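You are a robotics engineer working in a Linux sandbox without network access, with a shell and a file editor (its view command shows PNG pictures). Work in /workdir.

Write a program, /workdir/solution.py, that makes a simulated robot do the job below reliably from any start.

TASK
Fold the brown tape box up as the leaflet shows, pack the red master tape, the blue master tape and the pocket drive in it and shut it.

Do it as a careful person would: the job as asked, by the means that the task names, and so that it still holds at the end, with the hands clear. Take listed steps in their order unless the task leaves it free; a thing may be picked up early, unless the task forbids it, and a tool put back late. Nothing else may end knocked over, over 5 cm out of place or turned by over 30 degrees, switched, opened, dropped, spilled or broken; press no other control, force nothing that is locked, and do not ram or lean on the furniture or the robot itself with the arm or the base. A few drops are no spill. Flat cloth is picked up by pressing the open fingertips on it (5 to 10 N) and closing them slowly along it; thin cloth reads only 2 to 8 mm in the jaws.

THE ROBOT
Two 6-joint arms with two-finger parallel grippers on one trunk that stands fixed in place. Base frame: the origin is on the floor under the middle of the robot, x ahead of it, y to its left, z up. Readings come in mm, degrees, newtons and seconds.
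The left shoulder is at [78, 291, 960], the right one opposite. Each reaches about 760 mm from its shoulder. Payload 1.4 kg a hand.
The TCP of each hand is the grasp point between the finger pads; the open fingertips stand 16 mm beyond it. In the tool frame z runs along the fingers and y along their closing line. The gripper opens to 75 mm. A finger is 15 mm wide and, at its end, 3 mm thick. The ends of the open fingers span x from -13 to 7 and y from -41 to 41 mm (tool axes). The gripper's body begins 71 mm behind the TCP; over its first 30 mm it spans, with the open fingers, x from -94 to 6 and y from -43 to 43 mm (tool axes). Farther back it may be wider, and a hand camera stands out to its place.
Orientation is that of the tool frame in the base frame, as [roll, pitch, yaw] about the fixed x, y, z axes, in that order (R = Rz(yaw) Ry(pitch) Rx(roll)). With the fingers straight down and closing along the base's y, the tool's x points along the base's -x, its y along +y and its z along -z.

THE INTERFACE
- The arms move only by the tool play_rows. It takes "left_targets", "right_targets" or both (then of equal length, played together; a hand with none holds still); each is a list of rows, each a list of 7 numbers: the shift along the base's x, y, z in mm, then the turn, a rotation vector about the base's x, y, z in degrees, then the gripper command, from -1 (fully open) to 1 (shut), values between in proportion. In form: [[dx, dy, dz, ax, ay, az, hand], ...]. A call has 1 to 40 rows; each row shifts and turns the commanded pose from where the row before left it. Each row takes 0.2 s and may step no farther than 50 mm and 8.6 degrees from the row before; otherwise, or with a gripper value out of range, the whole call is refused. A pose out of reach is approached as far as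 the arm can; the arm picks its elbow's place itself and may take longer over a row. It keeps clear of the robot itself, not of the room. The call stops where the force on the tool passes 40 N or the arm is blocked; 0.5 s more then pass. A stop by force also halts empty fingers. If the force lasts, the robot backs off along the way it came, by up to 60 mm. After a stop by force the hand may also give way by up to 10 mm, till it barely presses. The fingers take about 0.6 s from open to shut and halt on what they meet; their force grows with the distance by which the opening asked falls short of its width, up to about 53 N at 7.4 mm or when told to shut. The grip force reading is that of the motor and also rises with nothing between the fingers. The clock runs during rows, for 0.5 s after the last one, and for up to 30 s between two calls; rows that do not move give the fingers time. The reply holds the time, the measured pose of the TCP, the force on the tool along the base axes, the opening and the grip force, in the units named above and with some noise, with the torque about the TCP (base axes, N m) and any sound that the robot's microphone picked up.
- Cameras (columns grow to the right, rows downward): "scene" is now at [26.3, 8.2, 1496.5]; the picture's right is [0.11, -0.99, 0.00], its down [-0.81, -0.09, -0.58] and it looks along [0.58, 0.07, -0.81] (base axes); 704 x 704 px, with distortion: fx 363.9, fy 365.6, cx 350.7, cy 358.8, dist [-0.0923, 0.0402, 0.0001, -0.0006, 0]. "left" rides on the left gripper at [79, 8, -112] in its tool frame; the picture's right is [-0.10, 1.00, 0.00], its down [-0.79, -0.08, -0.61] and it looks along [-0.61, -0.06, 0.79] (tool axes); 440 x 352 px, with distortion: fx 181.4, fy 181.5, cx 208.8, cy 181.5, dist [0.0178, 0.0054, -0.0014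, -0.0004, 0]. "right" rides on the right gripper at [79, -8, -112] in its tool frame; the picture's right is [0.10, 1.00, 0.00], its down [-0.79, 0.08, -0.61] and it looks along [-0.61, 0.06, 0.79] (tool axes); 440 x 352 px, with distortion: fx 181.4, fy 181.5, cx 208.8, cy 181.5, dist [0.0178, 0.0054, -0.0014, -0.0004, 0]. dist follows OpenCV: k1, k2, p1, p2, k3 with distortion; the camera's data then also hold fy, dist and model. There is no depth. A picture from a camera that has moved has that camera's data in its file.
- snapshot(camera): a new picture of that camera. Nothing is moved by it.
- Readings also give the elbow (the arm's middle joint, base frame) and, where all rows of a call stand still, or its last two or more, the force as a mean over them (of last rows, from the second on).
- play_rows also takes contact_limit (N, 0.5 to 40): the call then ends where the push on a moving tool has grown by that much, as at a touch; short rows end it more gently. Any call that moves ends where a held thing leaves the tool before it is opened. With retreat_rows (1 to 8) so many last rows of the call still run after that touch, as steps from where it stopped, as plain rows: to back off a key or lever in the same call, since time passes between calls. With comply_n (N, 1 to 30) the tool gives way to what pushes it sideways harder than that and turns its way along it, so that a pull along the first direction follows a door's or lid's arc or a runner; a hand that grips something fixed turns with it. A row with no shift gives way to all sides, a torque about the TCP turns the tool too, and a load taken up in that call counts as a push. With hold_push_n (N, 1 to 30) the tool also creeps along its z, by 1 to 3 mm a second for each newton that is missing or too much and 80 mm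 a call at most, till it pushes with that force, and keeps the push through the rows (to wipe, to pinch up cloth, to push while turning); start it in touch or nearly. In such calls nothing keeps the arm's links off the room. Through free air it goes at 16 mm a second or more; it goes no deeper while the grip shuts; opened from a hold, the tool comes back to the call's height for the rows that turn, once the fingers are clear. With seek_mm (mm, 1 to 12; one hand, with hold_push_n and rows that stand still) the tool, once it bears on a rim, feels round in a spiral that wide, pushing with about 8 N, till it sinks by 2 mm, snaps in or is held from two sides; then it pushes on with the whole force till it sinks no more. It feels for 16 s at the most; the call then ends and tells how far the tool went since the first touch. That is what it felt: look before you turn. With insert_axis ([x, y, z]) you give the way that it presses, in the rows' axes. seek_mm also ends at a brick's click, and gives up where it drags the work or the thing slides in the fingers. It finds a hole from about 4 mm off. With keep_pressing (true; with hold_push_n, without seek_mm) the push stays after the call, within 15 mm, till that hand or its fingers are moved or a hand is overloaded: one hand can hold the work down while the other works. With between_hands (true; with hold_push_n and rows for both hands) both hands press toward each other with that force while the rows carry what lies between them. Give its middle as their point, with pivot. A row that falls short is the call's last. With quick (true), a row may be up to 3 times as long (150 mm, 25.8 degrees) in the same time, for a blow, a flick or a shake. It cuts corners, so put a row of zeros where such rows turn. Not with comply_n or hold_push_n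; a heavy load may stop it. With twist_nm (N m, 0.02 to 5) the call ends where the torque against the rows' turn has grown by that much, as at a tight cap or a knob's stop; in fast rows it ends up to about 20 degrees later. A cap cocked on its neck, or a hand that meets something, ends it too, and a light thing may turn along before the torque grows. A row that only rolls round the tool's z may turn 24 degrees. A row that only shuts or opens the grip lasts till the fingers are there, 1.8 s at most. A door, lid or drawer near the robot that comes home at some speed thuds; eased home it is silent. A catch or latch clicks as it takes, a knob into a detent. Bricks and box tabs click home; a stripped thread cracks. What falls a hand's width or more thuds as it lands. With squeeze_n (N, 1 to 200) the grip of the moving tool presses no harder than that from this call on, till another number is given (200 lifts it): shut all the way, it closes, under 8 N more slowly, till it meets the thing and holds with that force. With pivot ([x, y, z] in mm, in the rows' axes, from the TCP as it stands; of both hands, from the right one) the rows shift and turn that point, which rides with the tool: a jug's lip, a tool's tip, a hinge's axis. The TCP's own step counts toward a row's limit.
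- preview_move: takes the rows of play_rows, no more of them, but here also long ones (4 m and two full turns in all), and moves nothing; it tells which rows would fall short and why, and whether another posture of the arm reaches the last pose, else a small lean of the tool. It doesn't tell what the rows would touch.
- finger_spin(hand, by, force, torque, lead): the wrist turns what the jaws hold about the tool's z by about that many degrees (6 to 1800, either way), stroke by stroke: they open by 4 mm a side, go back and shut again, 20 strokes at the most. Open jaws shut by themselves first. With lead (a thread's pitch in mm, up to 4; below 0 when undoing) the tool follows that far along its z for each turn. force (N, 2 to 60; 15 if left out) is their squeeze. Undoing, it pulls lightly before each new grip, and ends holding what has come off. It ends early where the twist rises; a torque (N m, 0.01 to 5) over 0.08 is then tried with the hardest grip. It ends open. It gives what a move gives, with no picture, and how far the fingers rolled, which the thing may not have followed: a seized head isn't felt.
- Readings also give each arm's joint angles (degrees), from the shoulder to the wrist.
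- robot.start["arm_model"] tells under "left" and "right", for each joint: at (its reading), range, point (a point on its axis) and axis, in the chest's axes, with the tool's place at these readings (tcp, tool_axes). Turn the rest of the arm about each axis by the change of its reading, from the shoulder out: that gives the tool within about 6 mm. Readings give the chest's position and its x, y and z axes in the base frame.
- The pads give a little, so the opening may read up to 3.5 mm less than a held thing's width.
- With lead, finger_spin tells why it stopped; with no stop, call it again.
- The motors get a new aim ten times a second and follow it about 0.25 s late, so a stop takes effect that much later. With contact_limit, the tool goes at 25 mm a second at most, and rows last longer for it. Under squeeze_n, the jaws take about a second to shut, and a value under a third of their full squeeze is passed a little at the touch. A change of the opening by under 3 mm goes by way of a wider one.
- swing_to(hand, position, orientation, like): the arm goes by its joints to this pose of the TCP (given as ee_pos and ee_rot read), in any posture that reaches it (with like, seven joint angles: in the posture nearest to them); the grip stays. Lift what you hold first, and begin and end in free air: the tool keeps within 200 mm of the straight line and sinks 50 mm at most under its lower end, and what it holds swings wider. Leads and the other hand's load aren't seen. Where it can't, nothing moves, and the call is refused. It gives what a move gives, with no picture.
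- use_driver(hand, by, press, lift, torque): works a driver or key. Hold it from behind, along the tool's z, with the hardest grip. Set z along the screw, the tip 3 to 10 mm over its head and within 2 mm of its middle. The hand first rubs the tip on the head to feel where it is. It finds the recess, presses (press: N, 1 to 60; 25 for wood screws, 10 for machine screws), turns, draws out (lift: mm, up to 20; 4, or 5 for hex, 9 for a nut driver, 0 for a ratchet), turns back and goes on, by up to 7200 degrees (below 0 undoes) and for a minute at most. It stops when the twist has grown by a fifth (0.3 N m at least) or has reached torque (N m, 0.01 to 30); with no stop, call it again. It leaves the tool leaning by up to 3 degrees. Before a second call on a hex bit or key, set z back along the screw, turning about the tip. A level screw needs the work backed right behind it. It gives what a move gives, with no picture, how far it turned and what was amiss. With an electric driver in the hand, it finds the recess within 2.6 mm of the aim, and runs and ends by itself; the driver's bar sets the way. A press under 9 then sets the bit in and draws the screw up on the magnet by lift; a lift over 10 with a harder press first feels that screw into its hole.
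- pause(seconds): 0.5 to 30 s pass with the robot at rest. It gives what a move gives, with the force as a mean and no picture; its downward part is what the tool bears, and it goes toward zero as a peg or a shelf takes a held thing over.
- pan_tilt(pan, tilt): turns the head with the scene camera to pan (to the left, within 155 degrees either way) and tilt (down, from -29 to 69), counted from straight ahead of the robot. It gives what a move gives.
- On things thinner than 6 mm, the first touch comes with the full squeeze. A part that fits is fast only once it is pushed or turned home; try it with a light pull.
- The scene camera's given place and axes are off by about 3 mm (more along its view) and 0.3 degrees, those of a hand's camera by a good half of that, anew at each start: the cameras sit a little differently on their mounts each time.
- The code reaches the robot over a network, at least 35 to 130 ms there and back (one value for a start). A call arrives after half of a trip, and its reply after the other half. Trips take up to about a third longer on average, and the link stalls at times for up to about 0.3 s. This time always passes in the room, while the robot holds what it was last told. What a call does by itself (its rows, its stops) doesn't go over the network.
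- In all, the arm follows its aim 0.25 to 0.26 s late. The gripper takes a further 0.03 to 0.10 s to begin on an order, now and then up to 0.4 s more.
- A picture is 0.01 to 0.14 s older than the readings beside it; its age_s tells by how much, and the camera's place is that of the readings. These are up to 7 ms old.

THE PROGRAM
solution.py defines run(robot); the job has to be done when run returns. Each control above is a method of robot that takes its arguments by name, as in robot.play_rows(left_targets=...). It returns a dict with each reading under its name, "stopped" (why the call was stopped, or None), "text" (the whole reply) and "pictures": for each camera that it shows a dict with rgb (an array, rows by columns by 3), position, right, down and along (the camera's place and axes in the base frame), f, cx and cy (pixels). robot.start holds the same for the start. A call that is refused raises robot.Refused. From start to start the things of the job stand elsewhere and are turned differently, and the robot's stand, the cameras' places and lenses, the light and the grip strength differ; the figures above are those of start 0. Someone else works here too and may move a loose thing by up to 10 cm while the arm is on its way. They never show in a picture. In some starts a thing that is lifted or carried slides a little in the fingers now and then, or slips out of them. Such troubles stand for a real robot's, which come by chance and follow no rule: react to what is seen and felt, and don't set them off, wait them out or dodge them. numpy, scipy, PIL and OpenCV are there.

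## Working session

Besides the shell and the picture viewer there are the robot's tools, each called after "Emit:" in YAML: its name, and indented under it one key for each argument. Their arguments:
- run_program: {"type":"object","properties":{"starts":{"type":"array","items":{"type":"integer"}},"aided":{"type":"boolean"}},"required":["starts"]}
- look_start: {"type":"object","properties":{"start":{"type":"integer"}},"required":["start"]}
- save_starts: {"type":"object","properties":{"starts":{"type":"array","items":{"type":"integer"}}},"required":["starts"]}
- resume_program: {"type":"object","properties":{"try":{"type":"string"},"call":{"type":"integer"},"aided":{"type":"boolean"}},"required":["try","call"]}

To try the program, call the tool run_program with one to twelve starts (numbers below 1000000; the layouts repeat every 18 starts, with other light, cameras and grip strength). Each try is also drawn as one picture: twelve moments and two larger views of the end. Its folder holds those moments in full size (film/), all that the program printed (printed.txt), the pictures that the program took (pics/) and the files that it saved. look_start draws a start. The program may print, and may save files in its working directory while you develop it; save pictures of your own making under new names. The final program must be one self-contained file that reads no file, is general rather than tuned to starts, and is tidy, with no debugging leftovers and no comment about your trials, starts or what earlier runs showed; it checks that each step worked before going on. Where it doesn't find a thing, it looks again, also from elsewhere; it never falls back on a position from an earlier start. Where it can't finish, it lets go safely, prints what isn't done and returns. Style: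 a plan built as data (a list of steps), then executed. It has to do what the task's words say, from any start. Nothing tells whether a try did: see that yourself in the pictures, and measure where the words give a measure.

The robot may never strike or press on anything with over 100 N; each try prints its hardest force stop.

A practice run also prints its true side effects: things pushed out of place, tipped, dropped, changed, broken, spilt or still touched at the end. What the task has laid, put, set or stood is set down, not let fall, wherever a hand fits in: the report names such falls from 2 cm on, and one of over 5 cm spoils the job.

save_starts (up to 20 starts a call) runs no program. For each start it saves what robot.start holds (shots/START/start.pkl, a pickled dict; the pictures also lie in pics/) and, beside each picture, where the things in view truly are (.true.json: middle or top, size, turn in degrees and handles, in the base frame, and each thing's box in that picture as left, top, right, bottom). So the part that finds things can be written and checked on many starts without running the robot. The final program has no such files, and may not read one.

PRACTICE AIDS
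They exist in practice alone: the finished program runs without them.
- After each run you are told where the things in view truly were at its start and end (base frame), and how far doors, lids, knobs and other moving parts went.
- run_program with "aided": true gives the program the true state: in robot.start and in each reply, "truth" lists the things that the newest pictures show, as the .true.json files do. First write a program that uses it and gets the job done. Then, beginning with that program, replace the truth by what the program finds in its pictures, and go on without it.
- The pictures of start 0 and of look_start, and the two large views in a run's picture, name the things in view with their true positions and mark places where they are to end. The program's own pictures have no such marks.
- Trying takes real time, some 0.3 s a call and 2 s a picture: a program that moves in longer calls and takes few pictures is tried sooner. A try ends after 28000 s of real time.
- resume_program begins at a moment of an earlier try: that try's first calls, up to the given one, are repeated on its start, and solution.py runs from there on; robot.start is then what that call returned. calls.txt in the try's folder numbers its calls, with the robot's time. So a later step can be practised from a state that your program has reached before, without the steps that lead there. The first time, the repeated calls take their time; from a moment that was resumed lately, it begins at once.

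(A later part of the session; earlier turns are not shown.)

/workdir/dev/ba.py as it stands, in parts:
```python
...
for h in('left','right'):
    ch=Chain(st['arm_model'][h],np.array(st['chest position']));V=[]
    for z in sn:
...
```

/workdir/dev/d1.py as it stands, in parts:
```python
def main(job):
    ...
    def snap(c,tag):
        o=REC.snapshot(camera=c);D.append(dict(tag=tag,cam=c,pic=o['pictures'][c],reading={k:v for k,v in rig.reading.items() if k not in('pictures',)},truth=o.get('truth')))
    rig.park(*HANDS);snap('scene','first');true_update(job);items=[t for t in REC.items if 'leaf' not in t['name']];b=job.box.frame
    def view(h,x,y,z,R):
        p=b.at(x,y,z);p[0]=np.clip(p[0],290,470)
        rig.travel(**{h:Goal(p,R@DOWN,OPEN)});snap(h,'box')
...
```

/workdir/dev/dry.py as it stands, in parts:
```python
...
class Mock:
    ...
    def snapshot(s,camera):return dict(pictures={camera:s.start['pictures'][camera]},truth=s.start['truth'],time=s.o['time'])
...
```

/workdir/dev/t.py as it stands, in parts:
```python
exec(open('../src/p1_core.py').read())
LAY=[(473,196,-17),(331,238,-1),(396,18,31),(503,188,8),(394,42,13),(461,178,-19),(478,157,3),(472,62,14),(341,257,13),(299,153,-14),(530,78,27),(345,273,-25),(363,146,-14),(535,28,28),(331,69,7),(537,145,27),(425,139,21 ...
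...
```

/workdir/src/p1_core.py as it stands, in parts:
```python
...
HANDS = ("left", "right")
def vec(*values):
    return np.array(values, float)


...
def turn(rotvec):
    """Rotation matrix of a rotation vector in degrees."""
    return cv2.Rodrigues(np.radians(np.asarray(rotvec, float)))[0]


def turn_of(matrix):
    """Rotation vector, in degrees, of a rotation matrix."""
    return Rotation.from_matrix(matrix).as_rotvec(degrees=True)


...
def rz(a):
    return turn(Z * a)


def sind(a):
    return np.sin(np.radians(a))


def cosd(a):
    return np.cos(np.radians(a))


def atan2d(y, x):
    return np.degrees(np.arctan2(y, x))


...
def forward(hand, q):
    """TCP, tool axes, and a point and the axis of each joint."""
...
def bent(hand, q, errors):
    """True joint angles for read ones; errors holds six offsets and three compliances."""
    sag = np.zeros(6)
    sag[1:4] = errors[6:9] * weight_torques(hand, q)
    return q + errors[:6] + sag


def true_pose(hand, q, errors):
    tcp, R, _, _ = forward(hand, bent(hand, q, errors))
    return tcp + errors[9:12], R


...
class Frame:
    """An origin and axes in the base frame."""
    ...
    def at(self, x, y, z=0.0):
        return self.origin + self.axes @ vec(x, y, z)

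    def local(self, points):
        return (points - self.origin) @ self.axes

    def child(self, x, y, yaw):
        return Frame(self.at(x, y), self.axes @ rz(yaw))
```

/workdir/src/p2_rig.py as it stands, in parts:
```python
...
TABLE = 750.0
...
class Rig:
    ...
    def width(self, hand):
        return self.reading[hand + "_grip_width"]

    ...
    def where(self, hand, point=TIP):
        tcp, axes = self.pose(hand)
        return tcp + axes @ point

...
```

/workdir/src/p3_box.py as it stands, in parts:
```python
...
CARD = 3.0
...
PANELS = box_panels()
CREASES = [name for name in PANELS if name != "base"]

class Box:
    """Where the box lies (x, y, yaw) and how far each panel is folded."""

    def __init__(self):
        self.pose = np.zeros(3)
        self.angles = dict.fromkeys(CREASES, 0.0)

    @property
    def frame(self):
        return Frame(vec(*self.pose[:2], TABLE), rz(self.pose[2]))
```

View /workdir/pics/a.png

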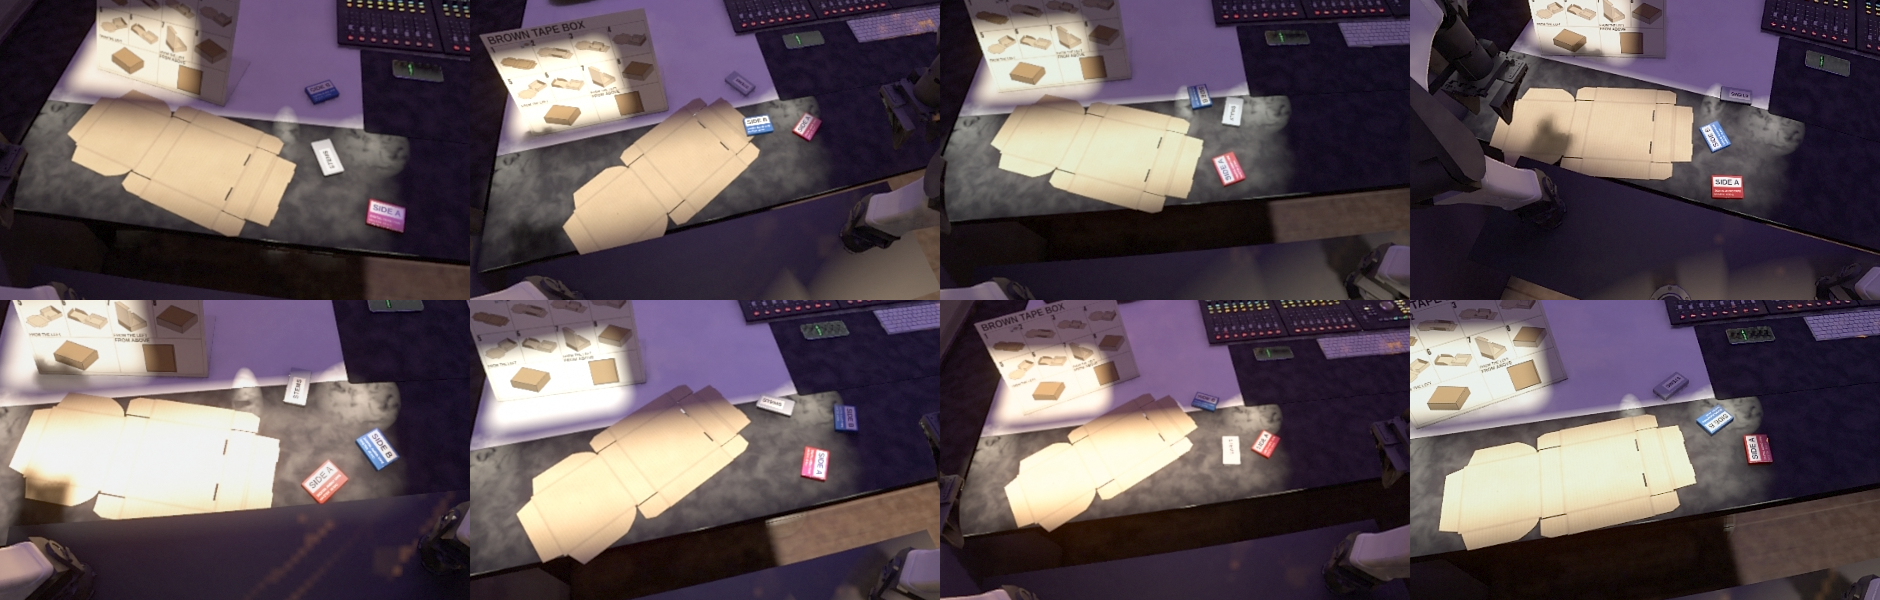

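View /workdir/pics/c.png

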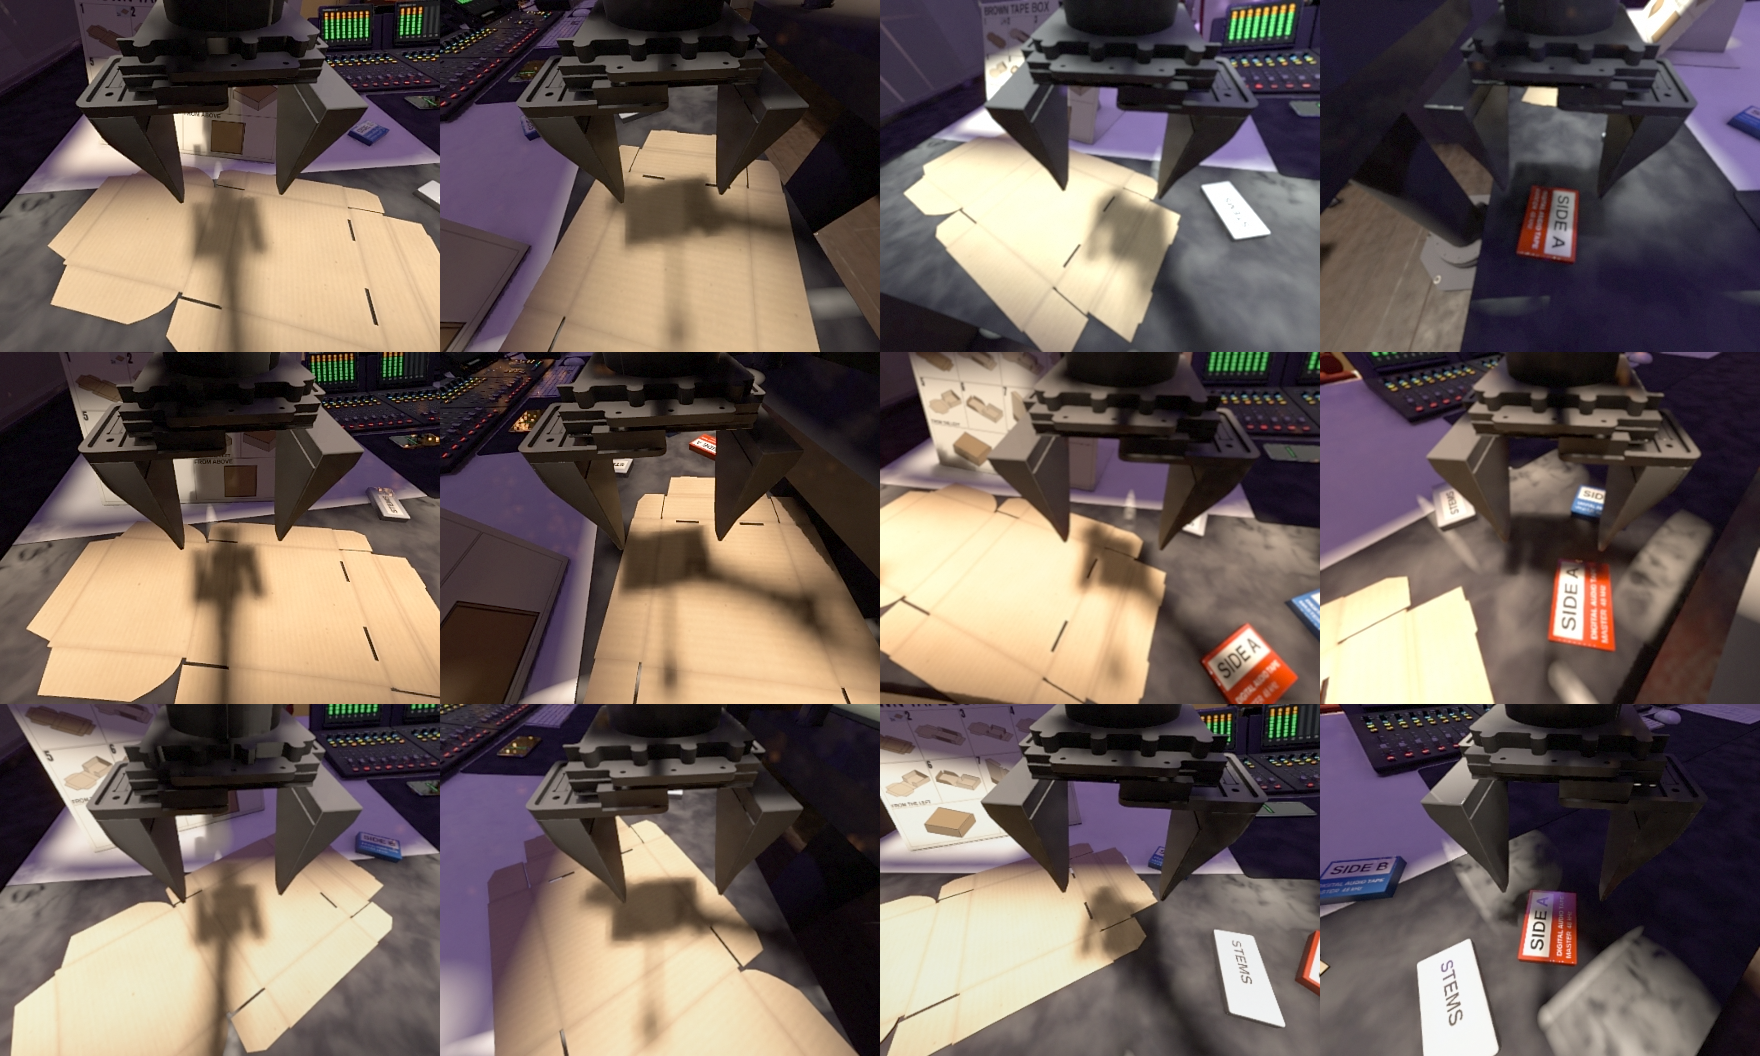

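```bash
cd /workdir; python3 - <<'E'
s=open('src/p3_box.py').read()
a=s.index('class Box')
s=s[:a]+'''def placed_panels(angles):
    """The frame of each panel's middle plane in the box's frame, for the angles of the creases."""
    frames = {"base": Frame(Z * CARD / 2, np.eye(3))}
    for name, angle in zip(CREASES, angles):
        parent, pivot, axis, _ = PANELS[name]
        bend, above = turn(axis * angle), frames[parent]
        frames[name] = Frame(above.origin + above.axes @ (pivot - bend @ pivot), above.axes @ bend)
    return frames


def rim_points(outline, step=6.0):
    """Points along an outline, with its direction at each."""
    points, directions = [], []
    for a, b in zip(outline, np.roll(outline, -1, 0)):
        length = np.linalg.norm(b - a)
        count = int(length / step)
        points += [a + (b - a) * (i + 0.5) / count for i in range(count)]
        directions += [(b - a) / length] * count
    return np.array(points), np.array(directions)


RIMS = {name: rim_points(panel[3]) for name, panel in PANELS.items()}


def on_table(pose):
    return Frame(vec(*pose[:2], TABLE), rz(pose[2]))
'''
open('src/p3_box.py','w').write(s)
s=open('src/p1_core.py').read()
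s=s.replace('''    def child(self''','''    def world(self, points):
        return points @ self.axes.T + self.origin

    def seen_from(self, other):
        return Frame(other.local(self.origin), other.axes.T @ self.axes)

    def nudged(self, change):
        """Shifted and turned along its own axes."""
        return Frame(self.at(*change[:3]), self.axes @ turn(change[3:6]))

    def child(self''')
open('src/p1_core.py','w').write(s)
E
cat > src/p4_eyes.py <<'E'


# ---------------------------------------------------------------- seeing

def gripper_parts(opening):
    """Corners, in the tool frame, of convex pieces that cover a gripper."""
    parts = [[(x, y, z) for x in (-94, 8) for y in (-49, 49) for z in (-69, -108)],
             [(x, y, z) for x in (-78, -10) for y in (-34, 34) for z in (-100, -160)]]
    for s in (1, -1):
        levels = ((-6, 3, 4, 17), (-27, 4, 10, -10), (-78, 7, 26, -75))
        parts.append([(x, s * (opening / 2 + y), z) for low, high, thick, z in levels for x in (low, high) for y in (-1, thick)])
    return [np.array(part, float) for part in parts]


CUBE = np.array([(x, y, z) for x in (-1, 1) for y in (-1, 1) for z in (-1, 1)], float)


class View:
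    """A picture, with the arms' readings at its time."""

    def __init__(self, camera, picture, rig):
        self.camera, self.picture = camera, picture
        self.rgb = picture["rgb"].astype(np.float32)
        self.joints = {hand: rig.joints(hand) for hand in HANDS}
        self.openings = {hand: rig.width(hand) for hand in HANDS}
        u, _, vt = np.linalg.svd(np.stack([picture[name] for name in ("right", "down", "along")], 1))
        self.given = Frame(picture["position"], u @ vt)
        self.brown = cv2.GaussianBlur(self.rgb[..., 0] - 0.55 * self.rgb[..., 2], (0, 0), 0.7)
        self.light = cv2.GaussianBlur(self.rgb[..., 0], (0, 0), 2.0) + 25

    def pixels(self, points):
        """Where points, given in the camera's frame, show."""
        p = self.picture
        depth = np.maximum(points[..., 2], 8.0)
        x, y = points[..., 0] / depth, points[..., 1] / depth
        k1, k2, p1, p2, _ = p["dist"]
        r = np.minimum(x * x + y * y, 2.5)
        scale = 1 + k1 * r + k2 * r * r
        return np.stack([p["f"] * (x * scale + 2 * p1 * x * y + p2 * (r + 2 * x * x)) + p["cx"],
                         p["fy"] * (y * scale + p1 * (r + 2 * y * y) + 2 * p2 * x * y) + p["cy"]], -1)

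    def blank_mask(self):
        return np.zeros(self.rgb.shape[:2], np.uint8)

    def paint(self, mask, points):
        """Fills the convex hull of points, given in the camera's frame."""
        points = points[points[:, 2] > 8]
        if len(points) > 2:
            hull = cv2.convexHull(np.round(np.clip(self.pixels(points), -4000, 4000) * 4).astype(np.int32))
            cv2.fillConvexPoly(mask, hull, 1, shift=2)


def sample(image, pixels, order=1, outside=0.0):
    return map_coordinates(image, [pixels[..., 1], pixels[..., 0]], order=order, cval=outside)


class Outline:
    """Points on the box's silhouette in a view, for a camera pose in the box's frame and the creases' angles."""

    def __init__(self, view, camera, angles, hidden):
        self.view, frames, covered = view, placed_panels(angles), view.blank_mask()
        found = []
        for index, (name, frame) in enumerate(frames.items()):
            points, directions = RIMS[name]
            seen = frame.seen_from(camera)
            body = np.vstack([points, PANELS[name][3][np.abs(PANELS[name][3][:, 1] + 207.5) > 0.1]])
            view.paint(covered, seen.world(np.vstack([body + Z * CARD / 2, body - Z * CARD / 2])))
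            middle = view.pixels(seen.world(points))
            along = view.pixels(seen.world(points + directions)) - middle
            scale = np.linalg.norm(along, axis=1) + 1e-9
            normal = along[:, ::-1] * vec(1, -1) / scale[:, None] * np.sign(seen.origin @ seen.axes[:, 2])
            outward = np.sign(((view.pixels(seen.world(points + Z)) - middle) * normal).sum(1))
            face = np.where(outward * frame.axes[2, 2] < -0.7, -outward, outward)
            usable = (seen.world(points)[:, 2] > 40) & (scale > 0.1)
            found.append(np.column_stack([np.full(len(points), index), points + np.outer(face, Z) * CARD / 2, normal,
                                          np.minimum(1.0, 1.5 * scale)])[usable])
        found = np.vstack(found)
        self.panel, self.points, self.normals, self.weights = found[:, 0].astype(int), found[:, 1:4], found[:, 4:6], found[:, 6]
        pixels = self.pixels(camera, angles)
        keep = np.ones(len(pixels), bool)
        for reach in (3.0, 5.0):
            keep &= sample(covered, pixels + reach * self.normals, 0) == 0
        for reach in (-3.0, 3.0):
            keep &= sample(hidden, pixels + reach * self.normals, 0, 1) == 0
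        for name in ("panel", "points", "normals", "weights"):
            setattr(self, name, getattr(self, name)[keep])
        self.at, self.hidden = pixels[keep], hidden

    def in_box(self, angles):
        frames = list(placed_panels(angles).values())
        axes, origins = np.array([f.axes for f in frames]), np.array([f.origin for f in frames])
        return np.einsum("nij,nj->ni", axes[self.panel], self.points) + origins[self.panel]

    def pixels(self, camera, angles):
        return self.view.pixels(camera.local(self.in_box(angles)))

    def profiles(self, reach):
        """How sharply card ends, from 0 to 1, at each half pixel along each point's normal."""
        offsets = np.arange(-reach - 1, reach + 1.1, 0.5)
        pixels = self.at[:, None] + self.normals[:, None] * offsets[:, None]
        brown = sample(self.view.brown, pixels)
        clear = sample(self.hidden, pixels, 0, 1) == 0
        drop = (brown[:, :-4] - brown[:, 4:]) * clear[:, :-4] * clear[:, 4:]
        return offsets[2:-2], drop, np.tanh(np.maximum(drop, 0) / (0.16 * sample(self.view.light, pixels[:, 2:-2], outside=25)))

    def support(self, reach=1.5):
        """For each point, how well the picture shows an edge there."""
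        return self.profiles(reach)[2].max(1) if len(self.at) else np.zeros(0)


POSE, ANGLES = slice(0, 3), slice(3, 3 + len(CREASES))
ARM = {"left": slice(18, 30), "right": slice(30, 42)}
MOUNT = {"left": slice(42, 48), "right": slice(48, 54), "scene": slice(54, 60)}


class Eyes:
    """A Kalman filter over the box's pose, its creases, and the errors of the arms and cameras."""

    def __init__(self, rig):
        self.rig, self.state, spread = rig, np.zeros(60), np.full(60, 0.02)
        for hand in HANDS:
            self.state[ARM[hand]][6:9] = 0.03, 0.25, 0.5
            spread[ARM[hand]] = 1.0, 1.0, 1.2, 2.5, 2.0, 2.0, 0.08, 0.15, 0.4, 14, 10, 8
            spread[MOUNT[hand]] = 1.3, 1.3, 1.8, 0.17, 0.17, 0.17
            rig.errors[hand] = self.state[ARM[hand]]
        spread[MOUNT["scene"]] = 2.5, 2.5, 3.5, 0.25, 0.25, 0.25
        self.covariance = np.diag(spread ** 2)
        self.random = np.random.default_rng(0)

    @property
    def pose(self):
        return self.state[POSE].copy()

    @property
    def box(self):
        return on_table(self.pose)

    def angle(self, crease):
        return self.state[ANGLES][CREASES.index(crease)]

    def expect(self, index, value, spread):
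        self.state[index] = value
        self.covariance[index, :] = self.covariance[:, index] = 0
        self.covariance[index, index] = spread ** 2

    def folded(self, crease, angle, spread=3.0):
        self.expect(ANGLES.start + CREASES.index(crease), angle, spread)

    def moved(self, pose=None, spread=4.0):
        """The box was touched, or put at a pose."""
        if pose is not None:
            self.state[POSE] = pose
        self.covariance[POSE, POSE] += np.diag(vec(spread, spread, spread / 3) ** 2)

    def take(self, camera):
        return View(camera, self.rig.robot.snapshot(camera=camera)["pictures"][camera], self.rig)

    def camera(self, view, state=None):
        """Where a view's camera truly is."""
        state = self.state if state is None else state
        frame = view.given
        if view.camera in HANDS:
            q = view.joints[view.camera]
            read, true = Frame(*forward(view.camera, q)[:2]), Frame(*true_pose(view.camera, q, state[ARM[view.camera]]))
            mount = frame.seen_from(read)
            frame = Frame(true.at(*mount.origin), true.axes @ mount.axes)
        return frame.nudged(state[MOUNT[view.camera]])

    def hidden(self, view):
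        """The part of a view that the robot itself covers."""
        mask, camera = view.blank_mask(), self.camera(view)
        for hand in HANDS:
            errors = self.state[ARM[hand]]
            tcp, axes, joints, _ = forward(hand, bent(hand, view.joints[hand], errors))
            tool = Frame(tcp + errors[9:12], axes).seen_from(camera)
            parts = gripper_parts(view.openings[hand])
            if hand != view.camera:
                parts.append(np.vstack([vec(85, 0, -118) + 28 * CUBE, vec(-10, 0, -135) + 14 * CUBE]))
                for a, b, radius in zip(joints[1:4], joints[2:5], (48, 42, 42)):
                    ends = camera.local(np.array([a, b]) + errors[9:12])
                    view.paint(mask, np.vstack([end + radius * CUBE for end in np.linspace(*ends, 4)]))
            for part in parts:
                view.paint(mask, tool.world(part))
        return cv2.dilate(mask, np.ones((5, 5), np.uint8))

    def outline(self, view, angles=None):
        return Outline(view, self.camera(view).seen_from(self.box), self.state[ANGLES] if angles is None else angles,
                       self.hidden(view))

    def fit(self, view):
        """Fits the box's silhouette to a view; if most of it is found, takes that into the filter and says so."""
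        hidden = self.hidden(view)
        seen = lambda state: self.camera(view, state).seen_from(on_table(state[POSE]))
        camera, angles = seen(self.state), self.state[ANGLES].copy()
        # The fit's unknowns: a nudge of the camera, changes of the angles, and how far blur shifts all edges.
        link = np.zeros((22, 60))
        for i in range(60):
            other = seen(self.state + 0.01 * np.eye(60)[i]).seen_from(camera)
            link[:6, i] = np.r_[other.origin, turn_of(other.axes)] / 0.01
        link[6:21, ANGLES] = np.eye(15)
        jitter = vec(0.6, 0.6, 0.6, 0.25, 0.25, 0.25) * (0.25 if view.camera == "scene" else 1.0)
        prior = link @ self.covariance @ link.T + np.diag(np.r_[jitter, np.zeros(15), 0.4] ** 2)
        firmness, change = np.linalg.inv(prior), np.zeros(22)
        for reach in (None, 6.0, 4.0, 2.5, 2.0):
            outline = Outline(view, camera.nudged(change), angles + change[6:21], hidden)
            if len(outline.at) < 25:
                return False
            shift = lambda c: ((outline.pixels(camera.nudged(c), angles + c[6:21]) - outline.at) * outline.normals).sum(1) + c[21]
            slopes = np.stack([(shift(change + 0.05 * e) - change[21]) / 0.05 for e in np.eye(22)], 1)
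            if reach is None:
                change = self.search(outline, slopes, prior)
                continue
            offsets, drop, sharp = outline.profiles(reach + 1)
            peak = np.clip((np.maximum(drop, 0) * np.exp(-0.5 * (offsets / reach) ** 2)).argmax(1), 1, len(offsets) - 2)
            before, best, after = (drop[np.arange(len(peak)), peak + k] for k in (-1, 0, 1))
            edge = offsets[peak] + 0.5 * np.clip(0.5 * (before - after) / np.minimum(before - 2 * best + after, -1e-6), -1, 1)
            trust = outline.weights * sharp[np.arange(len(peak)), peak] ** 2
            step = np.zeros(22)
            for _ in range(6):
                weights = 0.6 * trust / (1 + ((edge - change[21] - slopes @ step) / (0.35 * reach)) ** 2) ** 2
                information = slopes.T @ (slopes * weights[:, None]) + firmness
                step = np.linalg.solve(information, slopes.T @ (weights * (edge - change[21])) - firmness @ change)
            change = change + step
        self.share = np.average(outline.support(), weights=outline.weights)
        self.surprise = change @ firmness @ change
        if self.share < 0.55 or self.surprise > 80:
            return False
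        gain = self.covariance @ link.T @ firmness
        self.state += gain @ change
        self.covariance -= gain @ (prior - np.linalg.inv(information)) @ gain.T
        return True

    def search(self, outline, slopes, prior):
        """The change, among those that the prior allows, that lays the most points on edges."""
        reach = float(np.clip(np.ceil(3 * np.sqrt(np.einsum("ij,jk,ik->i", slopes, prior, slopes)).max()), 4, 45))
        offsets, _, sharp = outline.profiles(reach)
        root, middle, spread = np.linalg.cholesky(prior), np.zeros(22), 1.3 * np.eye(22)
        for blur in np.geomspace(reach / 6, 0.8, 7):
            soft = cv2.GaussianBlur(cv2.dilate(sharp, np.ones((1, 2 * int(blur) + 1))), (0, 1), 2 * blur) * outline.weights[:, None]
            trials = middle + self.random.normal(size=(1200, 22)) @ spread.T
            index = np.clip(np.round((trials @ (slopes @ root).T - offsets[0]) * 2), 0, len(offsets) - 1).astype(int)
            scores = soft[np.arange(len(soft)), index].sum(1) - 0.3 * (trials ** 2).sum(1)
            best = trials[np.argsort(-scores)[:60]]
            middle, spread = best.mean(0), np.linalg.cholesky(1.3 * np.cov(best.T) + 1e-4 * np.eye(22))
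        return root @ middle

    def scan(self, view, crease, candidates):
        """Sets a crease to the candidate angle at which its panels' edges best match a view."""
        camera, hidden, scores = self.camera(view).seen_from(self.box), self.hidden(view), []
        for candidate in candidates:
            angles = self.state[ANGLES].copy()
            angles[CREASES.index(crease)] = candidate
            outline = Outline(view, camera, angles, hidden)
            scores.append(outline.weights @ (outline.support(2.0) - 0.45))
        self.folded(crease, candidates[int(np.argmax(scores))], 4.0)

    def overhead(self, view, image, corner, size, pitch, height):
        """An image of a view, redrawn as from above at a height; rows run along x, columns along y."""
        xs, ys = (corner[i] + pitch * np.arange(int(size[i] / pitch)) for i in range(2))
        grid = np.stack([*np.meshgrid(xs, ys, indexing="ij"), np.full((len(xs), len(ys)), TABLE + height)], -1)
        pixels = view.pixels(self.camera(view).local(grid)).astype(np.float32)
        clear = cv2.remap(1 - self.hidden(view), pixels, None, cv2.INTER_NEAREST)
        return cv2.remap(image, pixels, None, cv2.INTER_LINEAR, borderMode=cv2.BORDER_REPLICATE), clear

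    def locate(self, view):
        """Searches the whole desk for the box, as it is now folded."""
        corner, pitch, margin = vec(-200, -560), 4.0, 110
        image, clear = self.overhead(view, np.dstack([view.brown, view.light]), corner, (1320, 1440), pitch, CARD)
        brown = cv2.GaussianBlur(image[..., 0], (0, 0), 1.0)
        slope = np.stack(np.gradient(brown), -1) / (0.05 * image[..., 1:]) * cv2.erode(clear, np.ones((5, 5)))[..., None]
        ways = [np.tanh(-slope @ vec(cosd(a), sind(a))).astype(np.float32) for a in range(0, 360, 15)]
        camera, best = self.camera(view), (-np.inf, None)
        rows, columns = (n - 2 * margin for n in brown.shape)
        for yaw in np.arange(-60, 61, 2.0):
            box = on_table((430, 130, yaw))
            outline = Outline(view, camera.seen_from(box), self.state[ANGLES], view.blank_mask())
            rays = box.world(outline.in_box(self.state[ANGLES])) - camera.origin
            spots = camera.origin + rays * (TABLE + CARD - camera.origin[2]) / rays[:, 2:]
            planes = np.cross(camera.axes[:, :2] @ (outline.normals[:, ::-1] * vec(-1, 1)).T, rays.T, axis=0).T
            score = np.zeros((rows, columns), np.float32)
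            for (i, j), plane in zip(np.round((spots - box.origin)[:, :2] / pitch).astype(int) + margin, planes):
                score += ways[int(round(atan2d(plane[1], plane[0]) / 15)) % 24][i:i + rows, j:j + columns]
            if score.max() / len(spots) > best[0]:
                cell = np.array(np.unravel_index(score.argmax(), score.shape))
                best = score.max() / len(spots), (*(corner + pitch * (cell + margin)), yaw)
        for index, (value, spread) in enumerate(zip(best[1], (8.0, 8.0, 3.0))):
            self.expect(index, value, spread)
        return self.fit(view)
E
cat > dev/lib.py <<'E'
import pickle,glob,time,json,sys
for f in ('p1_core','p2_rig','p3_box','p4_eyes'): exec(compile(open(f'/workdir/src/{f}.py').read(),f,'exec'))
np.set_printoptions(suppress=True,precision=1,linewidth=200)
class FakeRig(Rig):
    def __init__(s): s.errors={}
def truebox(T):
    b=[t for t in T if t['name']=='brown tape box'];return vec(*b[0]['centre'][:2],b[0]['yaw']) if b else None
def draw(E,v,k=1.5,angles=None):
    im=cv2.resize(((v.rgb/255.)**.7*255).astype('uint8'),None,fx=k,fy=k,interpolation=cv2.INTER_CUBIC);o=E.outline(v,angles)
    for u,s in zip(o.at,o.support()): cv2.circle(im,tuple(((u+.5)*k-.5).round().astype(int)),1,(0,255,0) if s>.5 else (255,0,0),-1)
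    cs,_=cv2.findContours(cv2.resize(E.hidden(v),None,fx=k,fy=k),cv2.RETR_LIST,cv2.CHAIN_APPROX_NONE);cv2.drawContours(im,cs,-1,(0,120,255),1)
    return im[::-1,::-1] if v.camera!='scene' else im[int(200*k):int(552*k),int(110*k):int(550*k)]
def sheet(ims,n=4,f='/workdir/pics/a.png'):
    ims=list(ims)+[ims[0]*0]*(-len(ims)%n);cv2.imwrite(f,np.vstack([np.hstack(ims[i:i+n]) for i in range(0,len(ims),n)])[:,:,::-1])
E
cat > /tmp/t1.py <<'E'
exec(open('/workdir/dev/lib.py').read())
ims=[]
for s in [0,2,5,8,9,13,15,17]:
    D=pickle.load(open(f'/workdir/runs/040_start{s}/data.pkl','rb'));rig=FakeRig();E=Eyes(rig);out=[]
    for k,d in enumerate(D):
        rig.reading=d['reading'];v=View(d['cam'],d['pic'],rig);t=time.time();E.share=E.surprise=0
        if k==0: ok=E.locate(v);print(s,ok,E.pose-truebox(d['truth']),'%.2f %.1fs'%(E.share,time.time()-t))
        else:
            p0=rig.where(d['cam']);ok=E.fit(v);out.append('%s%d %.2f/%.0f d%.1f'%(d['cam'][0],ok,E.share,E.surprise,np.linalg.norm(rig.where(d['cam'])-p0)))
        if s in(2,15) and k in(0,2,4,6): ims.append(draw(E,v,1))
    print('   ',' | '.join(out),'%.1fs'%(time.time()-t));print('   ',E.pose-truebox(D[0]['truth']),E.state[ARM['left']].round(2),E.state[ARM['right']].round(2))
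sheet(ims)
E
python3 /tmp/t1.py
```

```text
Traceback (most recent call last):
  File "/tmp/t1.py", line 7, in <module>
    if k==0: ok=E.locate(v);print(s,ok,E.pose-truebox(d['truth']),'%.2f %.1fs'%(E.share,time.time()-t))
                ~~~~~~~~^^^
  File "p4_eyes", line 288, in locate
  File "p4_eyes", line 200, in fit
ValueError: could not broadcast input array from shape (15,15) into shape (15,14)
```

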